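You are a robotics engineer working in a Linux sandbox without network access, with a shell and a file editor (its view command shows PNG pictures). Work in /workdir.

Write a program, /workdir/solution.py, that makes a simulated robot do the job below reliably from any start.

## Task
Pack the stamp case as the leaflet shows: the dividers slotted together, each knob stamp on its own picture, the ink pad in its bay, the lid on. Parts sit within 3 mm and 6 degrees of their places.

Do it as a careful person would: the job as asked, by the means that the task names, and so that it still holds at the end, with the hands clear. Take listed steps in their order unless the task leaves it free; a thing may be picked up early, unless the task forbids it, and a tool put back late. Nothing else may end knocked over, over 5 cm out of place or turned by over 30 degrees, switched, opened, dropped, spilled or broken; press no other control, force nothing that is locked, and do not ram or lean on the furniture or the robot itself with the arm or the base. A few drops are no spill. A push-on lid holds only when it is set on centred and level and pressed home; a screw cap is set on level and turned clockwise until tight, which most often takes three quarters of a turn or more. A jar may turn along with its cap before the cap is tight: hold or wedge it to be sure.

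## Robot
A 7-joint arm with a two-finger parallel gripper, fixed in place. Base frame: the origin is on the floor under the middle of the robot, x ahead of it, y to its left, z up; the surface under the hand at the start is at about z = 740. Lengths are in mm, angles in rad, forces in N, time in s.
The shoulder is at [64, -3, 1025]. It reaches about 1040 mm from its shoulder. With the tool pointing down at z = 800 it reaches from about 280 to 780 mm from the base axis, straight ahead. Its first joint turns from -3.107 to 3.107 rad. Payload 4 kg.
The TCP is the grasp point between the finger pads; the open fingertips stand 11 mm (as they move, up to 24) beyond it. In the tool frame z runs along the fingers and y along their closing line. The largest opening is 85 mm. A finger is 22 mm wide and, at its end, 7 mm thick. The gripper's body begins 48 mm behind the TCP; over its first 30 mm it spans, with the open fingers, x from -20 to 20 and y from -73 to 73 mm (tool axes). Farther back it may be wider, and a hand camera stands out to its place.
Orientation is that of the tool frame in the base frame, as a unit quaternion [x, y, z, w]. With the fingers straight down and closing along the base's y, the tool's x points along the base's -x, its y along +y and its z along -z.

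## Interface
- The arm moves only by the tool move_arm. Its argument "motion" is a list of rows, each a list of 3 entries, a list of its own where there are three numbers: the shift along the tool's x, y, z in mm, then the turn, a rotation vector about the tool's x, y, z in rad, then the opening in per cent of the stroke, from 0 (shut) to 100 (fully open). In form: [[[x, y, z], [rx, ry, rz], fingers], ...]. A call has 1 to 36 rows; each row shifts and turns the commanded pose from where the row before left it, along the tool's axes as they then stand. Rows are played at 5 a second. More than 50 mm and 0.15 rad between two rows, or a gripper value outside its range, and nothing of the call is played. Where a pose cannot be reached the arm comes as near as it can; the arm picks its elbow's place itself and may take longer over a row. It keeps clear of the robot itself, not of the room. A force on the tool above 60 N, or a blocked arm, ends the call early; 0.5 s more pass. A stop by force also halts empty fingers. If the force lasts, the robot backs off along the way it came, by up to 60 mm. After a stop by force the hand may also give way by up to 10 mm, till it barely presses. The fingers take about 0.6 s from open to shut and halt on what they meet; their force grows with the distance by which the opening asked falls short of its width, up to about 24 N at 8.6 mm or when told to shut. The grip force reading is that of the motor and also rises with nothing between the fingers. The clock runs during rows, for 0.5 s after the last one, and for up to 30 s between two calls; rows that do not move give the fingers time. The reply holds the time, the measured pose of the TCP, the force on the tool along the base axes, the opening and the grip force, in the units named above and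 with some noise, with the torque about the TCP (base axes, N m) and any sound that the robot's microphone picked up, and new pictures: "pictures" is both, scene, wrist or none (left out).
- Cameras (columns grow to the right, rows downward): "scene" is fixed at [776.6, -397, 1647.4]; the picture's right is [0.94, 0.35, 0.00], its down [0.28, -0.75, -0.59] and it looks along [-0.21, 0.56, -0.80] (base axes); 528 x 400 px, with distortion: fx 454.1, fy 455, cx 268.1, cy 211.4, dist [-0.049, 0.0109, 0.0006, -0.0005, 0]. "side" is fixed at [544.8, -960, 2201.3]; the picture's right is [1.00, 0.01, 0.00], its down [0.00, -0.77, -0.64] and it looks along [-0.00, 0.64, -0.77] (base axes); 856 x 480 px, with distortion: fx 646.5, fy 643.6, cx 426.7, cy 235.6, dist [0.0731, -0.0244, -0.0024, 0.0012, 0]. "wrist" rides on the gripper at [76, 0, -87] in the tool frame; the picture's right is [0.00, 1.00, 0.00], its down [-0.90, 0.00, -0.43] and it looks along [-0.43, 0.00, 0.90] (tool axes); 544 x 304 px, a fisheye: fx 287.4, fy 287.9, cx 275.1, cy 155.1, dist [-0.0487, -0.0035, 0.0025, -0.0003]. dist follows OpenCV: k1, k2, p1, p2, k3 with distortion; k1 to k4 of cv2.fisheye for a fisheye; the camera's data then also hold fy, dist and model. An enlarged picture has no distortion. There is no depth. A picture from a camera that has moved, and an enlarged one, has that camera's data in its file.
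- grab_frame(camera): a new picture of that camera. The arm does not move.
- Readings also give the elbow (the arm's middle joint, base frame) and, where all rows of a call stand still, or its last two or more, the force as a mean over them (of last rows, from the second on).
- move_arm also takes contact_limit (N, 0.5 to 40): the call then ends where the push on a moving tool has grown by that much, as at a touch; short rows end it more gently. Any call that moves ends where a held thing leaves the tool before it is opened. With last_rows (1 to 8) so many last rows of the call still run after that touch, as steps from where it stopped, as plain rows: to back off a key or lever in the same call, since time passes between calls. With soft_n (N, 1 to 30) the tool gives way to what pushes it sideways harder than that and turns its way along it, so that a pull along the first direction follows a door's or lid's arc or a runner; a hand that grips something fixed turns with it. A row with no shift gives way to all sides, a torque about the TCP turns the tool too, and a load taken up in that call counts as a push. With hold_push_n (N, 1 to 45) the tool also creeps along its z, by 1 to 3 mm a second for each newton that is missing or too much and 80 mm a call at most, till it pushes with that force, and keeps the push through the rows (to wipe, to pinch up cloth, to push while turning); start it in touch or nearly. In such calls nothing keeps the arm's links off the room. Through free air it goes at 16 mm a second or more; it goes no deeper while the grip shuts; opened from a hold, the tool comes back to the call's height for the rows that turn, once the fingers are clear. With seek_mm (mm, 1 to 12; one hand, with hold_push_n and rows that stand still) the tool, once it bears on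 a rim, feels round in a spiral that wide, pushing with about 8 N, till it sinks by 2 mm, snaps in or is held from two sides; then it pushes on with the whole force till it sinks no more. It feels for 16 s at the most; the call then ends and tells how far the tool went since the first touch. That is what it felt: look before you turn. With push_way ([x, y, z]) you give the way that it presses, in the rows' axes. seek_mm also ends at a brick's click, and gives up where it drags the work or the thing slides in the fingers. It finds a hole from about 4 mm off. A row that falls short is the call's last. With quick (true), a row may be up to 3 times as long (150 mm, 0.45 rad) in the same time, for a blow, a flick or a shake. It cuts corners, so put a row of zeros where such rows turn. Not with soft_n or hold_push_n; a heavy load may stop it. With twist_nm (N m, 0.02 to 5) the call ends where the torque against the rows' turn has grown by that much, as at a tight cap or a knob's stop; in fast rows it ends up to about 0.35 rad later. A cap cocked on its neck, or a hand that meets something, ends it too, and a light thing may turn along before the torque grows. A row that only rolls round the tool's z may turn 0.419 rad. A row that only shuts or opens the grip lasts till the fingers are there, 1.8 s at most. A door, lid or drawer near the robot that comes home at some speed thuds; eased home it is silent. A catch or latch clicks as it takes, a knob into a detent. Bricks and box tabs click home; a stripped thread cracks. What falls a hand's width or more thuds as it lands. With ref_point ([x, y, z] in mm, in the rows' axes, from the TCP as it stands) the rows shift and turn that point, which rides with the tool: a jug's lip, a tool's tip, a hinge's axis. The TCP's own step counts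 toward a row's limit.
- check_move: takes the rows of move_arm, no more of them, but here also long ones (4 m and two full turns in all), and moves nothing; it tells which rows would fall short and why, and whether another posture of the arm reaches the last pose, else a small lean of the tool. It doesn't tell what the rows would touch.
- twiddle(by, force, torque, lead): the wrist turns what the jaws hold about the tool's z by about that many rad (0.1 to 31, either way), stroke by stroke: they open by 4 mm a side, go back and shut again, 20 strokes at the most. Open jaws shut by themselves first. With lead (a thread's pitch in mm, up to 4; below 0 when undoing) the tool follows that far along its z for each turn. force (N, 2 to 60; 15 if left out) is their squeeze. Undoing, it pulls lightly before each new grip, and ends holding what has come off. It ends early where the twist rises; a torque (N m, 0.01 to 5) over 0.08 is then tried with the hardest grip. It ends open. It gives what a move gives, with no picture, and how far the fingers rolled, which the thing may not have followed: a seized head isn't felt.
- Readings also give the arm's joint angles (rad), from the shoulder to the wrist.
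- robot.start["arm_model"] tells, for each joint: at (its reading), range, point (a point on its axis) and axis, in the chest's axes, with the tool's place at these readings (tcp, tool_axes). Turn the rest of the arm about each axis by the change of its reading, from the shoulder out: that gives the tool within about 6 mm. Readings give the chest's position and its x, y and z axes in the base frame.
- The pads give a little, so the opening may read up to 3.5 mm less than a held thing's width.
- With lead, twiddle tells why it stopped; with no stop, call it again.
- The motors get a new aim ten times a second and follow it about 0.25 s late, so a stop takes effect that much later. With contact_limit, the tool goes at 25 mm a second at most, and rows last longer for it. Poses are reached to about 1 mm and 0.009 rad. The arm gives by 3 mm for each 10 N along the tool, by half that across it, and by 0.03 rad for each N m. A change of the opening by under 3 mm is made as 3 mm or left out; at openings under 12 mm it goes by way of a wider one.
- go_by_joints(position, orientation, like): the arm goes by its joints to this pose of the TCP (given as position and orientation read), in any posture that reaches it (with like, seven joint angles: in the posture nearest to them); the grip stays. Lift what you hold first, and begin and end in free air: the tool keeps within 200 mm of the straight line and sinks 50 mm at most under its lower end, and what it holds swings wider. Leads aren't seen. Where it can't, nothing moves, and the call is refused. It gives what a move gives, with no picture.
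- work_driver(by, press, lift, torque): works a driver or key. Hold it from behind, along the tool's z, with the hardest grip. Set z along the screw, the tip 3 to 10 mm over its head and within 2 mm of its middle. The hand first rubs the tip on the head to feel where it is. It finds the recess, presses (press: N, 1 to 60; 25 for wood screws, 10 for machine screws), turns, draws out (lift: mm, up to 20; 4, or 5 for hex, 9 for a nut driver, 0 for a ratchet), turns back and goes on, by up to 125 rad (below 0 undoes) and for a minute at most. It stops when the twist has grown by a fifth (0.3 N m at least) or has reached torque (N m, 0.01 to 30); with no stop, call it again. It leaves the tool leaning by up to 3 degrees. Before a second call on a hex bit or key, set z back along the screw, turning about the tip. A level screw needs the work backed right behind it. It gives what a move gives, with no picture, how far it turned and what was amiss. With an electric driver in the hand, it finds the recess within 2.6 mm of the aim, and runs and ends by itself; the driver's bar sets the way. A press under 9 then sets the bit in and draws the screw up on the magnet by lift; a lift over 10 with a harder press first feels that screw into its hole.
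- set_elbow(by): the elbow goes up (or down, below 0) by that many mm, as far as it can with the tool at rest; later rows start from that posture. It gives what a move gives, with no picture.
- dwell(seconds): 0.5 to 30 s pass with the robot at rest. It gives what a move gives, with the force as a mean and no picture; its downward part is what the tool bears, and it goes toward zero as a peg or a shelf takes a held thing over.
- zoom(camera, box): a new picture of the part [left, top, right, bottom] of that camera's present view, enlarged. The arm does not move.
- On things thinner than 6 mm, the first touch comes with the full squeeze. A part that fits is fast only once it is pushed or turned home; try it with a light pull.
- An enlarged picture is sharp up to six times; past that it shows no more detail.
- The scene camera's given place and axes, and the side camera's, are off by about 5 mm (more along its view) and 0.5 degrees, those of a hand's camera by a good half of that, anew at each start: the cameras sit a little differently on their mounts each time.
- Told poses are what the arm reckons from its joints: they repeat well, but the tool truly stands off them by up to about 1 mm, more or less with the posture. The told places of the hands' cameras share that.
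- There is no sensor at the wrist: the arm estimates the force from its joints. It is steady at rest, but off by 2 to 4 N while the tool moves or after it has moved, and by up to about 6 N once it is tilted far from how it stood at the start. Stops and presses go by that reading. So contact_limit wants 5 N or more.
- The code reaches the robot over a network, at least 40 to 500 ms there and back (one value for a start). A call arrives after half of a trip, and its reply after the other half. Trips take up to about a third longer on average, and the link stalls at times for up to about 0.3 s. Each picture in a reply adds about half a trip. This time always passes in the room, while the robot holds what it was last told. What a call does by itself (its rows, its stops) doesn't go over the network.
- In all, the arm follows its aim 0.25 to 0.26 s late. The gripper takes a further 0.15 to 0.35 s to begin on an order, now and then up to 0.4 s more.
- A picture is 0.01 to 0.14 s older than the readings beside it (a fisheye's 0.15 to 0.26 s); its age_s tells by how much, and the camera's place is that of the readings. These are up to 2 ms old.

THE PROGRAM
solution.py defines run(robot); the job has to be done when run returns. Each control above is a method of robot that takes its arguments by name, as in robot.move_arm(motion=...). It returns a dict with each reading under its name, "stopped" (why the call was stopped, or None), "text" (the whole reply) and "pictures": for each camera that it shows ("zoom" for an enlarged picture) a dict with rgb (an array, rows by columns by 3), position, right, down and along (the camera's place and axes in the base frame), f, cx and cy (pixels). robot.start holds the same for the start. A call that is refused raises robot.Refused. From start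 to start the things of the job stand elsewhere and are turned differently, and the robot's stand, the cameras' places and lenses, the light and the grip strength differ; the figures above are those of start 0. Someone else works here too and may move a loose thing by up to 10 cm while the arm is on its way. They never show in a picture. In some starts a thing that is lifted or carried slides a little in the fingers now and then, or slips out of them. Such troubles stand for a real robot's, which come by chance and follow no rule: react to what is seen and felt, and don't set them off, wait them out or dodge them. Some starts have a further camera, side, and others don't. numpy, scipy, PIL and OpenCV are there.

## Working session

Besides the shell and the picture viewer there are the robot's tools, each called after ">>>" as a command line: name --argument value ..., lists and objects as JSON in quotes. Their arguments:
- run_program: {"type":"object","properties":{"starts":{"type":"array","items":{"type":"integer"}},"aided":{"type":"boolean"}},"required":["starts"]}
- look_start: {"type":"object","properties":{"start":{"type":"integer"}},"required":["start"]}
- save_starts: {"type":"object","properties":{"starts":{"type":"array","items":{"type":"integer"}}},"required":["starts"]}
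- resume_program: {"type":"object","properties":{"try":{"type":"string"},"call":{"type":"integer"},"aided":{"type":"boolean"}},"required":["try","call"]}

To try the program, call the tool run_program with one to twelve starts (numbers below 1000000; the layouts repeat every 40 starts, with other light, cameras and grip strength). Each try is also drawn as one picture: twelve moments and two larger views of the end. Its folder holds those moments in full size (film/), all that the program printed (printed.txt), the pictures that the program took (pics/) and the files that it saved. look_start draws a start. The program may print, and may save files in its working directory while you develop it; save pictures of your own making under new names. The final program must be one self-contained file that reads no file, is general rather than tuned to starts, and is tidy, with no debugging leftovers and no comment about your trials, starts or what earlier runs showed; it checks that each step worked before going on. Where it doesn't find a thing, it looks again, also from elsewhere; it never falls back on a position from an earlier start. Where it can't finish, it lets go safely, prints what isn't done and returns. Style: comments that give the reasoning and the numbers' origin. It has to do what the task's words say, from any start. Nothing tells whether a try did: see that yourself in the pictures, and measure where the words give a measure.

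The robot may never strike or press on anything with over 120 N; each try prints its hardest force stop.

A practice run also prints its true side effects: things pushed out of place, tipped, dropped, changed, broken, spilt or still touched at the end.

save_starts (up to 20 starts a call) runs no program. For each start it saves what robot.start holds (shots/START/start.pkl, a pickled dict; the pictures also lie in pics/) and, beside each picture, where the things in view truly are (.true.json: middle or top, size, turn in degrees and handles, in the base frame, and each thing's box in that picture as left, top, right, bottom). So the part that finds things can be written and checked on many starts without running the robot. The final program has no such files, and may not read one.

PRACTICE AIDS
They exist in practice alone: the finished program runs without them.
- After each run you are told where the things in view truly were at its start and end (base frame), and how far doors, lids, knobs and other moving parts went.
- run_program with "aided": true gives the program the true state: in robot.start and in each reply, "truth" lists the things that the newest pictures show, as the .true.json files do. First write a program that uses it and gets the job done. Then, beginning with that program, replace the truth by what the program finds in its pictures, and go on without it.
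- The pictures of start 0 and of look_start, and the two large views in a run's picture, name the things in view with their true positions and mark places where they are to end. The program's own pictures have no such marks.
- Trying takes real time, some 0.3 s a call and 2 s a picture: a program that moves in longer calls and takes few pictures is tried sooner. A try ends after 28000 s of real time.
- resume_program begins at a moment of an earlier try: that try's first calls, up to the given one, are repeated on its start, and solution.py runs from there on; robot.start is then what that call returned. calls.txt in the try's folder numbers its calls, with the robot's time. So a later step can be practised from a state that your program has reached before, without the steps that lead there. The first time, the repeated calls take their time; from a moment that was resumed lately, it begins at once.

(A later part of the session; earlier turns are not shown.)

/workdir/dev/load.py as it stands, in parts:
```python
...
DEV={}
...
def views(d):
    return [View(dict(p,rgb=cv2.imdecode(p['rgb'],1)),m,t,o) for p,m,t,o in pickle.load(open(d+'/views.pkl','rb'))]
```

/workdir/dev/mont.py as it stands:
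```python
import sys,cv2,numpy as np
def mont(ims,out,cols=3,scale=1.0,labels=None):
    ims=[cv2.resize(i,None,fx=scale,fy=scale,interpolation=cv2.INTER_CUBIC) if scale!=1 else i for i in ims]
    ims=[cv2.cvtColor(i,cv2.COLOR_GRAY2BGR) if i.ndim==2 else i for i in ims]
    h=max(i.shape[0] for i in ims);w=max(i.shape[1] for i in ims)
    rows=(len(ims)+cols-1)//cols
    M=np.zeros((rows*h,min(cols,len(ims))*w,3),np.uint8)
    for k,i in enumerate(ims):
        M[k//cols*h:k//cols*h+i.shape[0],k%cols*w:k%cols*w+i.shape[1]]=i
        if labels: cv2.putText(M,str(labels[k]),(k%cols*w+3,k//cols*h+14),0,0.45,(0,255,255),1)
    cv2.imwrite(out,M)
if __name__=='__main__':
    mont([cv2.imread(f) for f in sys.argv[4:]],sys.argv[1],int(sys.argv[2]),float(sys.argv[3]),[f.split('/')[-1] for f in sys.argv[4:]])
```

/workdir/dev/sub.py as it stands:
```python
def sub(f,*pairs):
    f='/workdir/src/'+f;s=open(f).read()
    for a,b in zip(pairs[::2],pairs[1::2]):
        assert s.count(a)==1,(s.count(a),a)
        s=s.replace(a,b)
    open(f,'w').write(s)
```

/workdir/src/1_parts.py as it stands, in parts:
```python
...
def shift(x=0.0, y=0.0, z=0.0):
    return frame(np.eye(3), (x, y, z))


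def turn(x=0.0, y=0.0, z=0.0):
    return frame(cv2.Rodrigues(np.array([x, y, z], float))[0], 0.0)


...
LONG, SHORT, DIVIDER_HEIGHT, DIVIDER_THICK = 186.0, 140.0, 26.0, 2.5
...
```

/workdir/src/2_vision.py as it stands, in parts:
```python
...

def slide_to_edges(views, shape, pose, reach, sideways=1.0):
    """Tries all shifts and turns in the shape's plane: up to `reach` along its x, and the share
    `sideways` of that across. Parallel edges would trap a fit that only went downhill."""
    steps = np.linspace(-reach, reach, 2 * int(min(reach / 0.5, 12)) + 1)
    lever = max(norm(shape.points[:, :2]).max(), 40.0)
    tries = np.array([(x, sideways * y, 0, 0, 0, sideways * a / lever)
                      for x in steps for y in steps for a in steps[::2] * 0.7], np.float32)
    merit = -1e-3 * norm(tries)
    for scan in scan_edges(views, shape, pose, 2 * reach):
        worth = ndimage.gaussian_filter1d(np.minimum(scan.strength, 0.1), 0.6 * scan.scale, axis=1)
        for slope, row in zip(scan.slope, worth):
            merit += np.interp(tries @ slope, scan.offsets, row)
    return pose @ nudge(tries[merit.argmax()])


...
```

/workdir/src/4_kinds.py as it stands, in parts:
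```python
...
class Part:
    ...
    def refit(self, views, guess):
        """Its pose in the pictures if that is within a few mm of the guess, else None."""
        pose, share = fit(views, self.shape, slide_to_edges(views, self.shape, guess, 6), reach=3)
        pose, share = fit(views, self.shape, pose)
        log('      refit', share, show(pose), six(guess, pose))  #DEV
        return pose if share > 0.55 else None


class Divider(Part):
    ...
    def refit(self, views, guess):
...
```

```bash
cd /workdir && cat src/3_arm.py src/4_kinds.py
```

```text
# ---------------------------------------------------------------------------- the arm

class Failure(Exception):
    """A step didn't work; the text says how."""


class Dropped(Failure):
    """The held part has left the fingers."""


# From robot.start["arm_model"]: the shoulder, upper arm, forearm, and wrist to TCP.
SHOULDER = np.array([60.0, 0.0, 1025.0])
UPPER_ARM, FOREARM, HAND = 420.8, 314.4, 309.5
STROKE = 85.0
FINGERS_DOWN = turn(x=np.pi)
SKYLINE = 815.0     # 8 mm over the tallest loose things: packed stamps and the lid's handle


def posture(tool):
    """With the elbow up: spare reach in mm, the wrist's bend and the hand's roll."""
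    way = carry(tool, -HAND * UP) - SHOULDER
    distance = norm(way)
    at_wrist = np.arccos(np.clip((FOREARM ** 2 + distance ** 2 - UPPER_ARM ** 2)
                                 / (2 * FOREARM * distance), -1, 1))
    forearm = carry(turn(*at_wrist * unit(np.cross(UP, way))), unit(way))
    hinge = swing(forearm, tool[:3, 2])
    roll = np.arctan2(hinge @ tool[:3, 0], -hinge @ tool[:3, 1])
    return UPPER_ARM + FOREARM - distance, norm(hinge), roll


def in_reach(tool):
    """Keeps a margin to the straight and the folded arm, and to the wrist's limits of 2.04, 3.05."""
    spare, bend, roll = posture(tool)
    return 10 < spare < 450 and 0.15 < bend < 1.92 and abs(roll) < 2.75


def to_polar(tool):
    """Bearing, radius and height of the TCP, the hand's yaw from the bearing, and its lean."""
    x, y, _ = tool[:3, 3] - SHOULDER
    bearing = np.arctan2(y, x)
    facing = turn(z=-bearing) @ tool
    lean = swing(-UP, facing[:3, 2])
    roll = posture(tool)[2]
    yaw = roll + wrap(yaw_of(turn(*-lean) @ facing) - roll)
    return np.array([bearing, np.hypot(x, y), tool[2, 3], yaw, lean[0], lean[1]])


def from_polar(bearing, radius, z, yaw, lean_x, lean_y):
    return (shift(*SHOULDER[:2]) @ turn(z=bearing) @ shift(radius, 0, z) @ turn(lean_x, lean_y)
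            @ turn(z=yaw) @ FINGERS_DOWN)


class Arm:
    """Moves to absolute poses and takes pictures with the hand camera."""

    def __init__(self, robot):
        self.robot, self.reply = robot, robot.start
        self.aim = self.pose            # rows count from the commanded pose, not the measured one
        self.opening = STROKE
        self.mount = np.eye(4)
        self.lens = robot.start["pictures"]["wrist"]
        self.camera = inverse(self.pose) @ camera_pose(self.lens)

    @property
    def pose(self):
        return frame(Rotation.from_quat(self.reply["orientation"]).as_matrix(),
                     self.reply["position"])

    @property
    def width(self):
        return self.reply["grip_width"]

    @property
    def force(self):
        return np.array(self.reply["contact_force"])

    def play(self, poses, **options):
        """Runs through the poses, one row each. Returns why it was stopped, or None."""
        for first in range(0, len(poses), 36):
            batch = poses[first:first + 36]
            steps = [between(a, b) for a, b in zip([self.aim] + batch, batch)]
            self.reply = self.robot.move_arm(
                motion=[[s[:3].tolist(), s[3:].tolist(), 100 * self.opening / STROKE]
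                        for s in steps], **options)
            self.aim, stopped = batch[-1], self.reply["stopped"]
            if stopped:
                log('   STOP', self.reply["stopped"][:70], show(self.pose), self.force, self.width)  #DEV
                self.aim = self.pose
                if "left the tool" in stopped:
                    raise Dropped("it slipped out of the fingers")
                return stopped
        return None

    def straight(self, goal, step=15.0, **options):
        """A straight move, at most `step` mm and a matching turn to a row."""
        start, way = self.aim, between(self.aim, goal)
        count = int(max(norm(way[:3]) / step, norm(way[3:]) / min(0.012 * step, 0.14))) + 1
        return self.play([start @ nudge(way * (k + 1) / count) for k in range(count)], **options)

    def arc(self, goal, step=45.0):
        """A move round the base that starts and ends gently. The hand turns the way that keeps
        its last joint off the limits."""
        start, end = to_polar(self.aim), to_polar(goal)
        for count in itertools.count(1):
            shares = 0.5 - 0.5 * np.cos(np.linspace(0, np.pi, count + 1))
            poses = [from_polar(*(start + (end - start) * share)) for share in shares]
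            steps = np.array([between(a, b) for a, b in zip(poses, poses[1:])])
            if norm(steps[:, :3]).max() < step and norm(steps[:, 3:]).max() < 0.145:
                break
        if self.play(poses[1:] + [goal]):
            raise Failure("the arm was stopped on its way")
        # Turning the hand swings the elbow out, which would use up the wrist's bend in the end.
        if abs(self.reply["joint angles"][2]) > 0.7:
            self.reply = self.robot.set_elbow(by=300)
            self.play([goal])
        miss = between(goal, self.pose)
        if norm(miss[:3]) > 6 or norm(miss[3:]) > 0.05:
            log('   arc miss', miss, self.reply['joint angles'], posture(goal))  #DEV
            self.play([self.pose] if norm(miss[:3]) < 45 and norm(miss[3:]) < .14 else [])  #DEV
            raise Failure("the arm didn't reach the place")

    def settle(self, goal, points, tolerance):
        """Trims the aim until points that ride on the tool are where the goal would put them.

        The joints come to rest in steps of 0.002 rad, so each new aim is missed anew by about
        0.4 mm; the readings show by how much, and a slow move down then keeps its line.
        """
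        for _ in range(14):
            pose = self.pose
            miss = norm((carry(goal, points) - carry(pose, points)) * [1, 1, 0.3]).max()
            if miss < tolerance:
                break
            twist = pose[:3, :3] @ between(pose, goal)[3:]
            self.play([frame(turn(*0.5 * twist)[:3, :3] @ self.aim[:3, :3],
                             self.aim[:3, 3] + 0.6 * (goal[:3, 3] - pose[:3, 3]))])
            tolerance *= 1.04
        log('      settle', _, miss)  #DEV

    def grip(self, opening):
        self.opening = float(np.clip(opening, 0, STROKE))
        self.play([self.aim] * 2)

    def look(self, points=None):
        """An enlarged picture that holds the points; without any, one of 80 degrees across."""
        height, width = self.lens["rgb"].shape[:2]
        middle = np.array([self.lens["cx"], self.lens["cy"]])
        low, high = np.array([middle[0] - 172, 0]), np.array([middle[0] + 172, height])
        if points is not None:
            local = carry(inverse(self.pose @ self.camera @ self.mount), points)
            angle = np.arctan2(norm(local[:, :2]), local[:, 2])
            radius = self.lens["f"] * angle * (1 + self.lens["dist"][0] * angle ** 2)
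            pixels = middle + unit(local[:, :2]) * radius[:, None]
            # The fisheye's far rim would stretch the picture until nothing is left of its middle.
            low = np.clip(pixels.min(0), [width / 2 - 185, 0], [width / 2 + 140, height - 45])
            high = np.clip(pixels.max(0), low + 45, [width / 2 + 185, height])
        reply = self.robot.zoom(camera="wrist", box=[int(v) for v in (*low, *high)])
        return View(reply["pictures"]["zoom"], self.mount, self.pose, self.width)

    def viewpoint(self, target, distance, yaw=0.0, lean=0.0):
        """A tool pose that shows the target clear of the fingers. `yaw` counts from the camera
        facing the robot; the hand leans outward by `lean`, or as its reach demands."""
        x, y, _ = target - SHOULDER
        sight = self.camera[:3, 3] + distance * np.array([-np.sin(0.25), 0, np.cos(0.25)])
        for outward in sorted(np.arange(-8, 24) * 0.05, key=lambda angle: abs(angle - lean)):
            tool = from_polar(np.arctan2(y, x), np.hypot(x, y), target[2], yaw, 0, -outward)
            tool = tool @ shift(*-sight)
            tool = raised(tool, max(0.0, SKYLINE + 35 + 40 * abs(outward) - tool[2, 3]))
            if in_reach(tool):
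                return tool
        raise Failure("there is no place to look from")


# ---------------------------------------------------------------------------- the parts

class Part:
    """A thing to pack. `pose` is where it was last seen; `homes` are its poses when packed, in
    the case's frame (two if it may go in either way round)."""

    distance = 260.0    # from where the camera sees all of it
    sides = 2           # from how many sides it is looked at
    play = 2.5          # how far from its home a corner may be seen, to be sure of the task's 3 mm
    aim = 0.8           # how closely it is lined up: about half of what its place takes in

    def __init__(self, name, shape, solids, homes):
        self.name, self.shape, self.solids, self.homes = name, shape, solids, homes
        self.pose = None
        self.origin = None      # where it stood before it was first lifted
        self.inspected = False
        self.packed = False

    def corners(self, pose, margin=0.0):
        """The corners of the box round it; the lower ones are at the even indices."""
        low, high = np.min(self.solids, (0, 1)), np.max(self.solids, (0, 1))
        wider = np.array([margin, margin, 0])
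        return carry(pose, list(itertools.product(*zip(low - wider, high + wider))))

    def is_at(self, place):
        off = between(place, self.pose)
        rise = (self.corners(self.pose) - self.corners(place))[:, 2]
        return norm(off[:2]) < self.play and abs(off[5]) < 0.07 and np.abs(rise).max() < self.play

    def pinches(self):
        """The ways to hold it: where the fingertips go, the tool's yaw, and the width there."""
        raise NotImplementedError

    def refit(self, views, guess):
        """Its pose in the pictures if that is within a few mm of the guess, else None."""
        pose, share = fit(views, self.shape, slide_to_edges(views, self.shape, guess, 6), reach=3)
        pose, share = fit(views, self.shape, pose)
        log('      refit', share, show(pose), six(guess, pose))  #DEV
        return pose if share > 0.55 else None


class Divider(Part):
    aim = 0.5

    def __init__(self, length, home):
        super().__init__("long divider" if length == LONG else "short divider",
                         divider_shape(length),
                         [block(length / 2, DIVIDER_THICK / 2, 0, DIVIDER_HEIGHT)],
                         [home, home @ HALF_TURN])
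        self.length = length

    def pinches(self):
        # 70 mm from the end on the camera's side: that end stays in the picture, and the fingers
        # are between two slots. Their tips stay 12 mm over the floor.
        return [((side * (self.length / 2 - 70), 0, 12), yaw, DIVIDER_THICK)
                for side, yaw in ((1, 0), (-1, np.pi))]

    def slide_to_ends(self, views, pose):
        """Slides it along its length to where the wood's warm colour ends. Its long edges say
        nothing about that, and its ends are too short to draw the edge fit from afar."""
        steps = np.arange(-12, 12, 0.2)
        merit = np.zeros(len(steps))
        for view, side in itertools.product(views, (-1, 1)):
            points = carry(pose, [(side * self.length / 2 + x, 0, DIVIDER_HEIGHT - 1) for x in steps])
            colours = np.log(view.colours(points) + 10)
            fall = -side * ndimage.gaussian_filter1d(colours[:, 0] - colours[:, 2], 3, order=1)
            merit += np.maximum(fall, 0) * view.sees(points)
        log('      ends', steps[merit.argmax()], merit.max() * 100)  #DEV
        return pose @ shift(x=steps[merit.argmax()]) if merit.max() > 0.02 else pose

    def refit(self, views, guess):
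        held = apart(views[0].tool, guess) < 55
        pose = slide_to_edges(views, self.shape, guess, 1 if held else 5, lengthwise=0)
        pose, _ = fit(views, self.shape, pose, np.array([0.01, 3, 0.5, 0.002, 0.002, 0.05]))
        if not self.packed:     # in the case, its ends are hidden in the grooves
            pose = self.slide_to_ends(views, pose)
        pose, share = fit(views, self.shape, pose, np.array([1, 3, 2, 0.01, 0.02, 0.05]), reach=1)
        log('      refit', share, show(pose), six(guess, pose))  #DEV
        return pose if share > 0.6 else None


class Stamp(Part):
    distance, sides = 170.0, 1
    # These pictures look the same in so many positions (the lightning very nearly).
    SYMMETRY = {"sun": 8, "blossom": 5, "diamond": 2, "lightning": 2}

    def __init__(self, cell, card):
        super().__init__(CELL_NAMES[cell] + " stamp", DISC,
                         [block(FOOT_RADIUS, FOOT_RADIUS, 0, 14),
                          block(HEAD_RADIUS, HEAD_RADIUS, 14, STAMP_HEIGHT)], [shift(*CELLS[cell])])
        self.cell, self.card = cell, card

    def pinches(self):
        # The tips end just under the head: over the dividers, and with the disc in plain view.
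        return [((0, 0, 34), yaw, 2 * HEAD_RADIUS) for yaw in np.radians(np.arange(0, 360, 15))]

    def like(self, pose, other):
        """Of the poses that look the same as this one, the one turned most like the other."""
        folds = self.SYMMETRY.get(CELL_NAMES[self.cell], 1)
        angle = yaw_of(inverse(pose) @ other)
        return pose @ turn(z=angle - wrap(folds * angle) / folds)

    def refit(self, views, guess):
        pose = read_stamps(views[-1], self.card, [guess]).get(self.cell)
        return None if pose is None else self.like(pose, guess)


class Pad(Part):
    def __init__(self):
        super().__init__("ink pad", PAD, [block(*PAD_HALF, 0, PAD_HEIGHT)],
                         [shift(BAY_X, 0, BAY_Z) @ turn(z=np.pi / 2)])

    def pinches(self):
        # Its upper 12 mm stand out of the bay.
        return [((0, 0, 12.5), yaw, 2 * PAD_HALF[1]) for yaw in (0, np.pi)]


class Lid(Part):
    distance, aim = 330.0, 0.6

    def __init__(self):
        super().__init__("lid", LID, LID.solids, [shift(z=LEDGE_Z), shift(z=LEDGE_Z) @ HALF_TURN])

    def pinches(self):
        # By the handle's sides, or by its ends if the hand has to lean that way to reach it.
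        return [((0, 0, LID_HEIGHT + 3), k * np.pi / 2, 2 * HANDLE_HALF[1 - k % 2]) for k in range(4)]
```

```bash
cd /workdir && cat src/5_job.py; cat /tmp/exp.py; cat dev/build.sh; cat dev/hooks.py 2>/dev/null; cat dev/load.py dev/sub.py dev/pv.py dev/cardof.py
```

```text
# ---------------------------------------------------------------------------- the job

def around(point, radius):
    return point + circle(radius, 0, 12)[:, :3]


def hand_points(opening):
    """Points at most 5 mm apart on the edges of the gripper's boxes and of the camera's."""
    points = []
    for low, high in gripper_solids(opening) + [block(22, 25, -125, -72, x=78)]:
        corners = np.array(list(itertools.product(*zip(low, high))))
        points += [corners] + [line(a, b, 4.5)[:, :3] for a, b in itertools.combinations(corners, 2)
                               if np.sum(a != b) == 1]
    return np.vstack(points)


class Job:
    def __init__(self, robot):
        self.arm = Arm(robot)
        # The scene camera is aimed at the work, so the search starts from its line of sight.
        scene = robot.start["pictures"]["scene"]
        x, y, _ = (scene["position"] - SHOULDER
                   + scene["along"] * (TABLE_Z - scene["position"][2]) / scene["along"][2])
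        self.bearing = np.arctan2(y, x)
        self.parts = []
        self.in_hand = None     # the held part's pose in the tool frame

    # ---- looking

    def survey(self, offset=0.0):
        """Pictures of everything in reach: an outer arc, then back along an inner one."""
        bearings, views = self.bearing + offset + 0.27 * np.arange(-3, 4), []
        for radius, z, lean in ((590, 1060, 0.5), (470, 1000, 0.2)):
            if to_polar(self.arm.aim)[0] > bearings.mean():
                bearings = np.sort(bearings)[::-1]
            else:
                bearings = np.sort(bearings)
            for bearing in bearings:
                self.arm.arc(from_polar(bearing, radius, z, 0, 0, -lean))
                views.append(self.arm.look())
        return views

    def prepare(self):
        arm = self.arm
        survey = self.survey()
        case = search(survey[:7], CASE, TABLE_Z + 5, RIM_Z, check_case)
        views, cases = [], []
        for yaw, distance, lean in ((0, 330, 0.1), (-1.2, 230, 0), (-2.3, 260, 0), (-0.6, 200, 0), (0, 220, 0.35),
                                    (0.6, 200, 0), (1.3, 300, 0.3), (2.3, 230, 0)):
            arm.arc(arm.viewpoint(carry(case, (GRID_X, 0, CARD_Z)), distance, yaw, lean))
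            view = arm.look(carry(case, rectangle(100, 75, 20, GRID_X)[:, :3]))
            seen, share = fit([view], CASE, slide_to_edges([view], CASE, case, 12), LEVEL * [1, 1, 3, 1, 1, 1], reach=2.5)
            views.append(view)
            cases.append(seen)
        arm.mount, case, misfit = calibrate(views, cases)
        log('cal', six(np.eye(4), arm.mount), show(case), misfit, len(DEV['cal'][0]))  #DEV
        self.card, self.case = Card(views, case), upright(case)
        for view in survey:
            view.remount(arm.mount)
        z = self.case[2, 3]
        grid = shift(GRID_X, 0, CARD_Z)
        self.dividers = ([Divider(LONG, grid @ shift(y=y)) for y in (PITCH / 2, -PITCH / 2)]
                         + [Divider(SHORT, grid @ shift(x=x) @ turn(z=np.pi / 2)) for x in (-PITCH, 0, PITCH)])
        self.stamps = [Stamp(cell, self.card) for cell in range(len(CELLS))]
        self.pad, self.lid = Pad(), Lid()
        self.parts = self.dividers + self.stamps + [self.pad, self.lid]
        self.rack = search(survey[:7], rack_shape(RACK_SLOTS), z, 30)
        for divider, (_, y) in zip(self.dividers, RACK_SLOTS):
            divider.pose = self.rack @ shift(0, y, RACK_FLOOR)
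        self.pad.pose = search(survey[7:], PAD, z, PAD_HEIGHT, check_pad)
        self.lid.pose = search(survey[:7], LID, z, LID_HEIGHT, check_lid)
        log('rack', show(self.rack), 'pad', show(self.pad.pose), 'lid', show(self.lid.pose), self.card.white)  #DEV
        self.read_stamps([top for top, _ in spot_stamps(survey, self.card.white)])
        DEV['keep'] = dict(case=self.case, rack=self.rack, poses=[p.pose for p in self.parts])  #DEV

    def read_stamps(self, tops):
        """Visits stamps that were spotted from afar, the nearest first, to read their pictures."""
        arm = self.arm
        log('spotted', len(tops))  #DEV
        while tops:
            top = tops.pop(int(np.argmin(norm(np.array(tops) - arm.aim[:3, 3]))))
            for yaw in (0.0, 1.6):      # glare can white out a picture from one side
                arm.arc(arm.viewpoint(top, Stamp.distance, yaw))
                found = read_stamps(arm.look(around(top, 35)), self.card)
                for cell, pose in found.items():
                    stamp = self.stamps[cell]
                    stamp.pose, stamp.inspected = stamp.like(pose, self.case), True
                if found:
                    break
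                log('   unread', top)  #DEV

    def refit_case(self, held=None):
        """Measures the case from where the hand is. The arm's own error is then the same for the
        case and for the part that is measured from there. False if the case has moved."""
        packed = [part for part in self.parts if part.packed]
        shape = Shape([CASE.edges] + [self.card.outlines[s.cell] for s in self.stamps if not s.packed],
                      CASE.solids + [np.sort(carry(part.homes[0], solid), 0)
                                     for part in packed for solid in part.solids])
        view = self.arm.look(carry(self.case, rectangle(140, 90, RIM_Z)[:, :3]))
        if held:
            view.screens.append((view.tool @ self.in_hand, held.solids))
        case, share = fit([view], shape, slide_to_edges([view], shape, self.case, 3), LEVEL)
        log('      case', share, six(self.case, case))  #DEV
        if share > 0.55:
            self.case = upright(case)
        return share > 0.55

    def inspect(self, part, guess):
        """Looks closely, first along the part's length. Returns its pose, or None."""
        arm, views = self.arm, []
        points = part.corners(guess, 12)
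        along = wrap(2 * (yaw_of(guess) - to_polar(upright(guess) @ FINGERS_DOWN)[0])) / 2
        if part.sides == 1:
            along = np.clip(to_polar(arm.aim)[3], -2, 2)
        for yaw in (along, along - np.copysign(np.pi / 2, along)):
            arm.arc(arm.viewpoint(points[1::2].mean(0), part.distance, yaw))
            views.append(arm.look(points))
            pose = part.refit(views, guess) if len(views) >= part.sides else None
            if pose is not None:
                return pose
        return None

    def locate(self, part):
        pose = None if part.pose is None else self.inspect(part, part.pose)
        if pose is None:
            raise Failure("not seen")
        part.pose, part.inspected = pose, True

    def check(self, part):
        """Finds the part, and tells whether it is in its place."""
        self.locate(part)
        if part.packed and part is not self.lid and not self.refit_case():
            raise Failure("the case has moved")
        if part.packed: log('   OFF', part.name, min((six(self.case @ h, part.pose) for h in part.homes), key=lambda s: abs(s[5])))  #DEV
        part.packed = any(part.is_at(self.case @ home) for home in part.homes)
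        return part.packed

    # ---- planning

    def clashes(self, part, tool, opening):
        """How many points of the hand would be inside other things or the table."""
        things = [(self.case, CASE.solids), (self.rack, RACK_SOLIDS)]
        things += [(other.pose, other.solids) for other in self.parts
                   if other is not part and other.pose is not None]
        points = carry(tool, hand_points(opening))
        count = np.sum(points[:, 2] < TABLE_Z + 3)
        for pose, solids in things:
            local = carry(inverse(pose), points)
            count += sum(((local > low - 1) & (local < high + 1)).all(1).sum() for low, high in solids)
        return count

    def choose_grip(self, part, goals):
        """A grip (the tool in the part's frame), its width and one of the goals, such that the
        hand reaches both ends of the trip. It leans about its closing line only if it has to."""
        for lean in sorted(np.arange(-6, 17) * 0.05, key=abs):
            options = []
            for (point, yaw, width), goal in itertools.product(part.pinches(), goals):
                # Leaning lowers a corner of the 22 mm wide fingertips.
                grip = (shift(*point) @ shift(z=9 * abs(np.sin(lean))) @ turn(z=yaw) @ FINGERS_DOWN
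                        @ turn(y=lean) @ shift(z=-fingertip(width)))
                ends = part.pose, goal
                if all(in_reach(raised(end @ grip, by))
                       for end in ends for by in (0, SKYLINE - end[2, 3])):
                    rolls = np.array([posture(end @ grip)[2] for end in ends])
                    # At roll 0 the camera juts outward, toward the leaflet behind the work.
                    cost = 0.02 * (rolls ** 2).sum() + 0.3 * max(0, np.cos(rolls[0])) + width / 100
                    options.append((cost, grip, width, goal))
            for _, grip, width, goal in sorted(options, key=lambda option: option[0]):
                log('   grip', lean, width, [round(posture(end @ grip)[2], 1).item() for end in (part.pose, goal)], [self.clashes(part, part.pose @ grip, width + 14).item(), self.clashes(part, goal @ grip, width + 6).item()])  #DEV
                return grip, width, goal
        return None

    # ---- moving

    def pick(self, part, grip, width):
        arm = self.arm
        arm.opening = min(width + 14, STROKE)
        tool = part.pose @ grip
        arm.arc(raised(tool, SKYLINE + 25 - tool[2, 3]))
        # Someone may have moved it while the arm was on its way.
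        pose = part.refit([arm.look(part.corners(part.pose, 10))], part.pose)
        if pose is None or apart(pose, part.pose) > 8:
            raise Failure("it is no longer where it was")
        part.pose, tool = pose, pose @ grip
        if part.origin is None:
            part.origin = pose
        back = shift(*24 * unit(UP - tool[2, 1] * tool[:3, 1]))
        arm.straight(back @ tool)
        arm.settle(back @ tool, np.zeros((1, 3)), 0.9)
        if arm.straight(inverse(back) @ arm.aim, 5, contact_limit=8):
            raise Failure("the fingers met something")
        arm.grip(0)
        log('   gripped', arm.width, six(tool, arm.pose))  #DEV
        if not 0.7 * width < arm.width < width + 3:
            raise Failure("the fingers didn't close on it")
        self.in_hand, part.packed = inverse(arm.pose) @ pose, False
        arm.play([raised(arm.aim, share * (SKYLINE - pose[2, 3]))
                  for share in (0.05, 0.15, 0.3, 0.5, 0.75, 0.92, 1)])

    def look_in_hand(self, part):
        arm = self.arm
        if arm.width < 1.2:
            raise Dropped("it slipped out of the fingers")
        guess = arm.pose @ self.in_hand
        pose = part.refit([arm.look(part.corners(guess, 10))], guess)
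        if pose is None:
            raise Failure("it can't be made out in the fingers")
        log('   in hand', part.name, arm.width, six(self.in_hand, inverse(arm.pose) @ pose))  #DEV
        self.in_hand = inverse(arm.pose) @ pose

    def place(self, part, goal):
        arm = self.arm
        home = inverse(self.case) @ goal
        # 10 mm short of the place, a divider's end is seen against the plain card.
        arm.arc(raised(goal, SKYLINE - goal[2, 3]) @ inverse(self.in_hand) @ shift(x=-10), 30)
        self.look_in_hand(part)
        if part is not self.lid and not self.refit_case(part):
            raise Failure("the case has moved")
        goal = self.case @ home
        depth = (RIM_Z + 4) - home[2, 3]
        above = raised(goal, depth) @ inverse(self.in_hand)
        arm.straight(raised(above, arm.aim[2, 3] - above[2, 3]))
        if arm.straight(above, 5, contact_limit=8):
            raise Failure("something is in the way")
        arm.settle(above, part.corners(self.in_hand)[::2], part.aim)
        f0 = arm.force  #DEV
        arm.straight(raised(arm.aim, -depth - 0.7), 2.5, contact_limit=8)
        part.pose = arm.pose @ self.in_hand
        log('   down', six(goal, part.pose), arm.force - f0)  #DEV
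        if part is self.lid:
            for _ in range(6):
                arm.straight(raised(arm.aim, -1.5), 1.5)
                log('   press', six(goal, arm.pose @ self.in_hand), arm.force - f0, arm.reply['wrist_torque'])  #DEV
        elif part.pose[2, 3] > goal[2, 3] + 3:
            raise Failure("it didn't go in")
        part.pose, part.packed = goal, True
        self.release()

    def release(self):
        arm = self.arm
        arm.grip(arm.width + 7)
        self.in_hand = None
        arm.straight(raised(arm.aim, max(SKYLINE + 25 - arm.aim[2, 3], 0)))

    def pack(self, part):
        log(part.name)  #DEV
        if not part.inspected:
            self.locate(part)
        plan = self.choose_grip(part, [self.case @ home for home in part.homes])
        if plan is None:
            raise Failure("no grip")
        grip, width, goal = plan
        self.pick(part, grip, width)
        self.place(part, goal)
        if not self.check(part):
            raise Failure("not packed")


def run(robot):
    job = Job(robot)
    job.prepare()
    for part in job.parts:
        job.pack(part)
def _run(robot):
    job=Job(robot);job.prepare();arm=job.arm;n=0
    for part in job.parts:
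        try: job.pack(part)
        except Failure as f:
            log('FAIL',part.name,f);print('FAIL',part.name,str(f)[:70])
            job.release();arm.opening=85;p=arm.pose[:3,3]*[1,1,0]+[0,0,770];n+=1
            for yaw in (-2,0,2): arm.arc(arm.viewpoint(p,300,yaw));arm.look(around(p,160))
            if n>3: break
#!/bin/bash
cd /workdir
if [ "$1" = dev ]; then cat src/*.py dev/hooks.py $2 > solution.py; else cat src/*.py | grep -v '#DEV$' > solution.py; fi
python3 -m py_compile solution.py && wc -l solution.py

import pickle as _pk, traceback as _tb
np.set_printoptions(suppress=True,precision=2,linewidth=200)
DEV={};_views=[];_log=[]
def six(a,b): return '['+' '.join('%.1f'%v for v in between(a,b)[:3])+' |'+''.join(' %.0f'%(v*1e3) for v in between(a,b)[3:])+']'
def show(p): return None if p is None else '[%.1f %.1f %.1f | yaw %.1f tilt %.1f]'%(*p[:3,3],np.degrees(yaw_of(p)),np.degrees(tilt_of(p)))
def log(*a):
    with open('log.txt','a') as f: print('c%d v%d'%(DEV.get('n',0),len(_views)-1),*[round(x,2) if isinstance(x,float) else x for x in a],file=f)
_vi=View.__init__
def _init(s,picture,mount,tool,opening):
    _views.append((dict(picture,rgb=cv2.imencode('.jpg',picture['rgb'],[1,97,cv2.IMWRITE_JPEG_SAMPLING_FACTOR,cv2.IMWRITE_JPEG_SAMPLING_FACTOR_444])[1]),mount,tool,opening));_vi(s,picture,mount,tool,opening)
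View.__init__=_init
class _Count:
    def __init__(s,r): s._r=r
    def __getattr__(s,k):
        f=getattr(s._r,k)
        if k in('start','Refused'): return f
        def g(**kw):
            DEV['n']=DEV.get('n',0)+1;r=f(**kw)
            if r.get('truth'): DEV['truth']=r['truth']
            for l in r['text'].split('\n'):
                if 'sound' in l or 'heard' in l: log('   SOUND',l)
            return r
        return g
_run=run
def run(robot):
    try: _run(_Count(robot))
    except Exception: log(_tb.format_exc());print(_tb.format_exc()[-600:])
    _pk.dump(_views,open('views.pkl','wb'));_pk.dump(DEV.get('keep'),open('keep.pkl','wb'))
import sys,glob,pickle,json,time;sys.path.insert(0,'/workdir/dev')
from mont import mont
for _f in sorted(glob.glob('/workdir/src/*.py')): exec(compile(open(_f).read(),_f,'exec'))
np.set_printoptions(suppress=True,precision=2,linewidth=170)
def old(d,mount=np.eye(4)):
    return {p['tag']:View(p,mount,frame(p['tR'],p['tp']),p['grip']) for p in pickle.load(open(d+'/pics.pkl','rb')) if 'dist' not in p}
def draw(view,items,im=None):
    im=np.uint8(view.rgb[:,:,::-1]).copy() if im is None else im
    for shape,pose in items:
        W=carry(pose,shape.points);ok=view.sees(W)&~hidden(shape.points,carry(inverse(pose),view.eye),shape.solids)
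        for u,v in np.round(view.project(W[ok])).astype(int): im[v,u]=(255,0,255)
    return im
def truth(i):
    T={}
    for f in sorted(glob.glob(f'/workdir/shots/{i%40}/pics/*.true.json')):
        for t in json.load(open(f))['things']: T[(t['name'],tuple(t['centre']))]=t
    return list(T.values())
def six(a,b): return '['+' '.join('%.1f'%v for v in between(a,b)[:3])+' |'+''.join(' %.0f'%(v*1e3) for v in between(a,b)[3:])+']'
def show(p): return '[%.1f %.1f %.1f | yaw %.1f tilt %.1f]'%(*p[:3,3],np.degrees(yaw_of(p)),np.degrees(tilt_of(p)))
DEV={}
def log(*a):
    if DEV.get('verbose'): print(*a)
def views(d):
    return [View(dict(p,rgb=cv2.imdecode(p['rgb'],1)),m,t,o) for p,m,t,o in pickle.load(open(d+'/views.pkl','rb'))]
def sub(f,*pairs):
    f='/workdir/src/'+f;s=open(f).read()
    for a,b in zip(pairs[::2],pairs[1::2]):
        assert s.count(a)==1,(s.count(a),a)
        s=s.replace(a,b)
    open(f,'w').write(s)
import sys,pickle,cv2,glob;sys.path.insert(0,'/workdir/dev')
from mont import mont
d=glob.glob('/workdir/runs/'+sys.argv[1]+'*')[0] if '_' not in sys.argv[1] else '/workdir/runs/'+sys.argv[1].replace('_','_start')
P=pickle.load(open(d+'/views.pkl','rb'));ks=[int(k) for k in sys.argv[4:]]
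mont([cv2.imdecode(P[k][0]['rgb'],1)[:,:,::-1] for k in ks],'/workdir/v/a.jpg',int(sys.argv[2]),float(sys.argv[3]),ks)
def cardof(V,first=14,n=8):
    case = search(V[:7], CASE, TABLE_Z + 5, RIM_Z, check_case)
    vs=V[first:first+n];cases=[]
    for view in vs:
        cases.append(fit([view], CASE, slide_to_edges([view], CASE, case, 12), LEVEL * [1, 1, 3, 1, 1, 1], reach=2.5)[0])
    mount,case,mis=calibrate(vs,cases)
    for v in V: v.remount(mount)
    return mount,case,Card(vs,case)
```

```bash
cd /workdir && python3 - <<'E'
import sys;sys.path.insert(0,'dev')
from sub import sub
sub('2_vision.py','''def slide_to_edges(views, shape, pose, reach, sideways=1.0):
    """Tries all shifts and turns in the shape's plane: up to `reach` along its x, and the share
    `sideways` of that across. Parallel edges would trap a fit that only went downhill."""''','''def slide_to_edges(views, shape, pose, reach, lengthwise=1.0):
    """Tries all shifts and turns in the shape's plane up to `reach` (along its x, up to the share
    `lengthwise` of that). Parallel edges would trap a fit that only went downhill."""''',
'(x, sideways * y, 0, 0, 0, sideways * a / lever)','(lengthwise * x, y, 0, 0, 0, a / lever)')
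E
cp /tmp/exp.py dev/exp1.py; python3 -m pyflakes --version; dev/build.sh dev /tmp/exp.py; python3 -m pyflakes solution.py; ls runs | tail -8; cat runs/016_start3/log.txt | head -70
```

```text
1308 solution.py
011_start3
012_start3
013_start3
014_start3
015_start3
016_start0
016_start3
017_start0
c30 v14 cal [ 3.16  0.85 -3.19 -5.82  0.45  0.06] [631.4 237.3 747.0 | yaw -45.6 tilt 0.1] 0.13 87
c30 v14 rack [725.6 -70.8 747.4 | yaw -45.5 tilt 0.0] pad [490.8 153.7 748.3 | yaw -68.4 tilt 0.0] lid [871.1 58.9 746.9 | yaw 134.4 tilt 0.0] [1.06 1.01 0.93]
c44 v21 12 [4 4 4]
c44 v21 long divider
c46 v22       refit 0.91 [751.5 -51.3 751.4 | yaw -45.5 tilt 0.0] [ 4.17 -0.87 -0.   -0.22 -0.05 -0.43] [  5.94  -0.89   4.12  -0.31 -52.76  -0.61]
c46 v22    grip (np.float64(0.0), array([ 2.4 , -1.21]))
c48 v23       refit 0.89 [751.1 -51.6 751.4 | yaw -45.6 tilt 0.0] [-0.02 -0.5  -0.   -0.66  0.16 -0.82] [-0.58 -0.51  0.59 -1.35 15.65 -1.07]
c50 v23       settle 1 0.83
c52 v23    gripped 2.4 19.7 [-0.8  2.   2.7] [-0.12  0.96  0.23 -3.43 -1.12 -0.61]
c56 v24       refit 0.98 [621.8 279.8 815.2 | yaw 134.3 tilt 0.1] [ 0.4   1.08  0.02 -0.1   0.16  0.17] [ 0.05  1.08  0.11 -0.28  8.24  0.05]
c56 v24    in hand 2.4 [ 0.4   1.08  0.02 -0.1   0.16  0.17]
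c57 v25       case 0.88 [-0.1  -0.12  0.58  0.1  -0.6   0.02]
c59 v25       settle 1 0.28
c60 v25    down [ 0.29 -0.25 -0.27 -2.76 -0.57  0.25] [-0.7  0.5  3. ]
c64 v26       refit 0.92 [629.0 273.2 752.3 | yaw 134.4 tilt 0.2] [-0.07 -0.28  0.02  0.05 -0.17 -0.52] [-0.36 -0.28  0.94  0.07  5.5  -0.61]
c65 v27       case 0.9 [ 0.18  0.2  -0.09 -0.37 -0.19  0.44]
c65 v27    OFF long divider [ 0.39 -0.35 -0.15 -0.16 -0.04 -0.04]
c65 v27 long divider
c67 v28       refit 0.85 [775.9 -27.7 751.4 | yaw -45.7 tilt 0.0] [ 4.45  0.09 -0.   -0.23 -0.02 -2.65] [  5.49   0.01   1.87  -0.39 -36.55  -4.3 ]
c67 v28    grip (np.float64(0.0), array([ 2.36, -1.18]))
c69 v29       refit 0.89 [775.5 -27.8 751.4 | yaw -45.6 tilt 0.0] [-0.19 -0.35  0.   -0.54  0.14  0.42] [-0.61 -0.35  0.44 -1.06 12.68  0.23]
c70 v29       settle 0 0.76
c72 v29    gripped 2.4 19.6 [-0.7 -0.1  2.1] [-0.84  0.91  1.34 -5.15 -0.35  2.87]
c76 v29    elbow [0.506, 0.848, 0.216, 1.22, -0.183, 1.093, -1.075] [ 0.87 -1.13  0.75  0.01  0.    0.  ]
c77 v30       refit 0.96 [589.8 247.6 814.2 | yaw 134.1 tilt 0.3] [ 0.49  0.89 -0.01  0.06  0.12 -4.45] [ 0.3   0.9  -0.04  0.17  5.64 -4.4 ]
c77 v30    in hand 2.4 [ 0.49  0.89 -0.01  0.06  0.12 -4.45]
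c78 v31       case 0.86 [-0.2  -0.16  0.03  0.01 -0.48  0.34]
c80 v31       settle 1 0.45
c81 v31    down [ 0.02 -0.03  0.05 -5.09  0.45  2.78] [-0.6  0.7  5.1]
c85 v32       refit 0.96 [596.2 240.6 752.5 | yaw 134.5 tilt 0.3] [-0.07 -0.26  0.01  0.44 -0.12 -2.47] [-0.93 -0.25  2.59  0.84 20.13 -2.5 ]
c86 v33       case 0.9 [ 0.18  0.1   0.16  0.64 -0.23 -0.23]
c86 v33    OFF long divider [ 0.13 -0.19 -0.09 -0.27  0.02  0.03]
c86 v33 short divider
c88 v34       refit 0.85 [725.8 -69.3 751.4 | yaw -45.9 tilt 0.0] [-0.99  1.19 -0.    0.74 -0.   -6.26] [ -0.83   1.21  -0.05   1.36 -15.87  -6.44]
c88 v34    grip (np.float64(0.0), array([2.45, 0.27]))
c90 v35       refit 0.94 [729.1 -73.1 751.4 | yaw -45.9 tilt 0.0] [ 5.03 -0.29 -0.   -0.16  0.03 -0.32] [ 4.74 -0.3  -0.14 -0.31  9.81 -0.41]
c93 v35       settle 2 0.85
c95 v35    gripped 2.4 19.5 [-0.6  0.4  1.9] [ 0.01  0.31  0.63 -1.97 -1.03 -1.48]
c99 v36       refit 0.97 [574.2 281.4 814.0 | yaw -135.6 tilt 0.3] [-0.3   0.57  0.    0.07 -0.01 -0.38] [ -0.08   0.61   1.97   0.01 -11.94   0.22]
c99 v36    in hand 2.4 [-0.3   0.57  0.    0.07 -0.01 -0.38]
c100 v37       case 0.97 [-0.01 -0.05 -0.58 -0.08  0.32 -0.18]
c108 v37       settle 7 0.22
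c109 v37    down [ 0.21  0.    0.38 -1.56 -3.45  0.2 ] [-0.8 -1.   2.8]
c113 v38       refit 0.9 [580.4 289.9 752.4 | yaw -135.5 tilt 0.2] [-0.73 -0.37 -0.02 -0.63  0.13  0.94] [  0.1   -0.43  -2.53  -1.3  -37.07   1.69]
c114 v39       case 0.87 [-0.11  0.07  0.17  0.55 -1.02  0.94]
c114 v39    OFF short divider [-0.51 -0.26  0.19 -0.13 -0.19  0.01]
c114 v39 short divider
c116 v40       refit 0.84 [701.4 -91.9 751.4 | yaw -45.9 tilt 0.1] [-1.99  0.93 -0.    0.81  0.02 -6.25] [-3.43  0.98 -0.83  1.71 22.8  -5.84]
c116 v40    grip (np.float64(0.0), array([2.48, 0.34]))
c118 v41       refit 0.93 [705.5 -96.1 751.4 | yaw -45.9 tilt 0.1] [ 5.91  0.07 -0.02  0.11  0.15 -0.39] [ 5.31  0.08  0.88  0.16 17.41 -0.55]
c120 v41       settle 1 0.67
c122 v41    gripped 2.4 19.2 [ 0.  -0.3  2.6] [ 0.18  0.69  0.62 -1.63 -1.17 -4.15]
c126 v42       refit 0.98 [606.7 248.9 814.0 | yaw -135.3 tilt 0.1] [-0.24  0.69  0.    0.12  0.01  1.05] [ -0.13   0.75   2.88   0.17 -10.17   1.69]
c126 v42    in hand 2.4 [-0.24  0.69  0.    0.12  0.01  1.05]
c127 v43       case 0.95 [ 0.02 -0.19 -0.08  0.18 -0.31  0.24]
c131 v43       settle 3 0.53
c132 v43    down [ 0.36 -0.07  0.18 -3.78 -4.38  4.08] [-0.5  1.   6.6]
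c136 v44       refit 0.97 [612.7 256.8 752.3 | yaw -135.2 tilt 0.4] [-0.88  0.02 -0.02 -0.73  0.12  0.87] [ -0.52  -0.02  -1.29  -1.38 -15.57   1.11]
c137 v45       case 0.86 [-0.01  0.2  -0.01  0.57 -0.25 -0.14]
c137 v45    OFF short divider [-0.31 -0.06  0.17 -0.26 -0.24  0.29]
c137 v45 short divider
c139 v46       refit 0.78 [678.4 -114.4 751.4 | yaw -45.9 tilt 0.0] [-2.03  1.75 -0.    0.7   0.01 -7.53] [-4.32  1.8  -1.29  1.58 37.91 -6.85]
c139 v46    grip (np.float64(0.0), array([2.52, 0.41]))
c141 v47       refit 0.94 [682.1 -118.8 751.4 | yaw -45.9 tilt 0.0] [ 5.73 -0.42 -0.01  0.06  0.07  0.42] [ 5.09 -0.42  0.7   0.1  18.39  0.23]
c143 v47       settle 1 0.89
c145 v47    gripped 2.4 20.0 [-0.1  1.6  3.7] [-0.02 -1.07  0.42 -1.79 -1.08 -0.17]
c149 v48       refit 0.89 [638.5 217.4 813.2 | yaw -135.5 tilt 0.3] [-1.56 -1.14  0.    0.03  0.01 -0.86] [-1.57 -1.07  2.82 -0.01 -4.99 -0.08]
c149 v48    in hand 2.4 [-1.56 -1.14  0.    0.03  0.01 -0.86]
c150 v49       case 0.94 [ 0.18 -0.16  0.16  0.44 -1.16  0.33]
c153 v49       settle 2 0.34
python3.13: No module named pyflakes
python3.13: No module named pyflakes
```

```bash
cd /workdir && cat > /tmp/t.py <<'E'
exec(open('dev/load.py').read())
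DEV['verbose']=1
V=views('runs/016_start3')
def P(x,y,z,yaw): return shift(x,y,z)@turn(z=np.radians(yaw))
d=Divider(LONG,np.eye(4))
for k,g in ((22,P(748.6,-47.5,751.4,-45.5)),(23,P(748.6,-47.5,751.4,-45.5)),(24,P(621.8,279.8,815.2,134.3))):
    print(k);d.refit([V[k]],g)
d=Divider(SHORT,np.eye(4))
for k,g in ((34,P(725.8,-69.3,751.4,-45.5)),(35,P(725.8,-69.3,751.4,-45.5)),(36,P(574.2,281.4,814,-135.6))):
    print(k);d.refit([V[k]],g)
d.packed=True;d.refit([V[38]],P(580.4,289.9,752.4,-135.5))
E
python3 /tmp/t.py
```

```text
22
      ends 4.99999999999994 5.074549838900566
      refit 0.926829268292683 [751.6 -51.4 751.5 | yaw -45.5 tilt 0.3] [4.9 -0.6 0.1 | -1 -5 -1]
23
      ends 4.1999999999999424 10.77992133796215
      refit 0.875 [750.8 -51.5 751.8 | yaw -45.6 tilt 0.6] [4.4 -1.3 0.4 | -8 7 -1]
24
      ends -1.2000000000000384 4.966360703110695
      refit 0.8016528925619835 [622.7 278.8 816.4 | yaw 134.3 tilt 0.1] [-1.3 0.0 1.2 | -2 0 0]
34
      ends 4.99999999999994 12.183671072125435
      refit 0.9238578680203046 [729.4 -72.9 751.0 | yaw -45.9 tilt 0.3] [5.1 0.1 -0.4 | 5 -2 -6]
35
      ends 4.1999999999999424 8.722496032714844
      refit 0.8916256157635468 [728.2 -72.2 751.6 | yaw -45.9 tilt 0.3] [3.8 -0.3 0.2 | -1 -5 -6]
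36
      ends -1.000000000000039 6.992733478546143
      refit 0.8611111111111112 [575.0 282.3 814.3 | yaw -135.6 tilt 0.1] [-1.2 -0.1 0.3 | 0 -1 0]
      refit 0.9696969696969697 [580.3 290.1 752.2 | yaw -135.5 tilt 0.5] [-0.1 -0.2 -0.2 | -9 -1 0]
```

>>> run_program --starts '[0]'

```text
start 0: the program ran to its end; ended at 363 s after 183 calls; force stops 0; side effects: none; picture: runs/018_start0/film.png
truly, at the start (base frame, mm): stamp case middle [603.0, 277.0, 762.0], turned -45.0 degrees; long divider middle [726.0, -10.0, 764.0], turned -45.0 degrees; long divider middle [749.0, 14.0, 764.0], turned -45.0 degrees; short divider middle [656.0, -80.0, 764.0], turned -45.0 degrees; short divider middle [680.0, -57.0, 764.0], turned -45.0 degrees; short divider middle [703.0, -33.0, 764.0], turned -45.0 degrees; sun knob stamp middle [149.0, 426.0, 772.0], turned -39.0 degrees; cloud knob stamp middle [427.0, 461.0, 772.0], turned 41.0 degrees; raindrop knob stamp middle [271.0, 409.0, 772.0], turned -61.0 degrees; lightning knob stamp middle [350.0, 532.0, 772.0], turned -143.0 degrees; clover knob stamp middle [459.0, 544.0, 772.0], turned -48.0 degrees; apple knob stamp middle [416.0, 338.0, 772.0], turned 115.0 degrees; spruce knob stamp middle [322.0, 358.0, 772.0], turned -64.0 degrees; blossom knob stamp middle [318.0, 464.0, 772.0], turned 82.0 degrees; note knob stamp middle [194.0, 377.0, 772.0], turned 110.0 degrees; diamond knob stamp middle [527.0, 458.0, 772.0], turned -44.0 degrees
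truly, at the end (base frame, mm): stamp case middle [603.0, 277.0, 762.0], turned -45.0 degrees; long divider middle [598.0, 313.0, 778.0], turned 135.0 degrees; long divider middle [567.0, 280.0, 765.0], turned 135.0 degrees; short divider middle [656.0, -81.0, 764.0], turned -45.0 degrees; short divider middle [583.0, 296.0, 781.0], turned -135.0 degrees; short divider middle [550.0, 329.0, 786.0], turned -136.0 degrees; sun knob stamp middle [149.0, 426.0, 772.0], turned -39.0 degrees; cloud knob stamp middle [427.0, 461.0, 772.0], turned 41.0 degrees; raindrop knob stamp middle [271.0, 409.0, 772.0], turned -61.0 degrees; lightning knob stamp middle [350.0, 532.0, 772.0], turned -143.0 degrees; clover knob stamp middle [459.0, 544.0, 772.0], turned -48.0 degrees; apple knob stamp middle [416.0, 338.0, 772.0], turned 115.0 degrees; spruce knob stamp middle [322.0, 358.0, 772.0], turned -64.0 degrees; blossom knob stamp middle [318.0, 464.0, 772.0], turned 82.0 degrees; note knob stamp middle [194.0, 377.0, 772.0], turned 110.0 degrees; diamond knob stamp middle [527.0, 458.0, 772.0], turned -44.0 degrees
FAIL long divider it didn't go in
FAIL long divider it didn't go in
FAIL short divider something is in the way
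FAIL short divider it didn't go in
```

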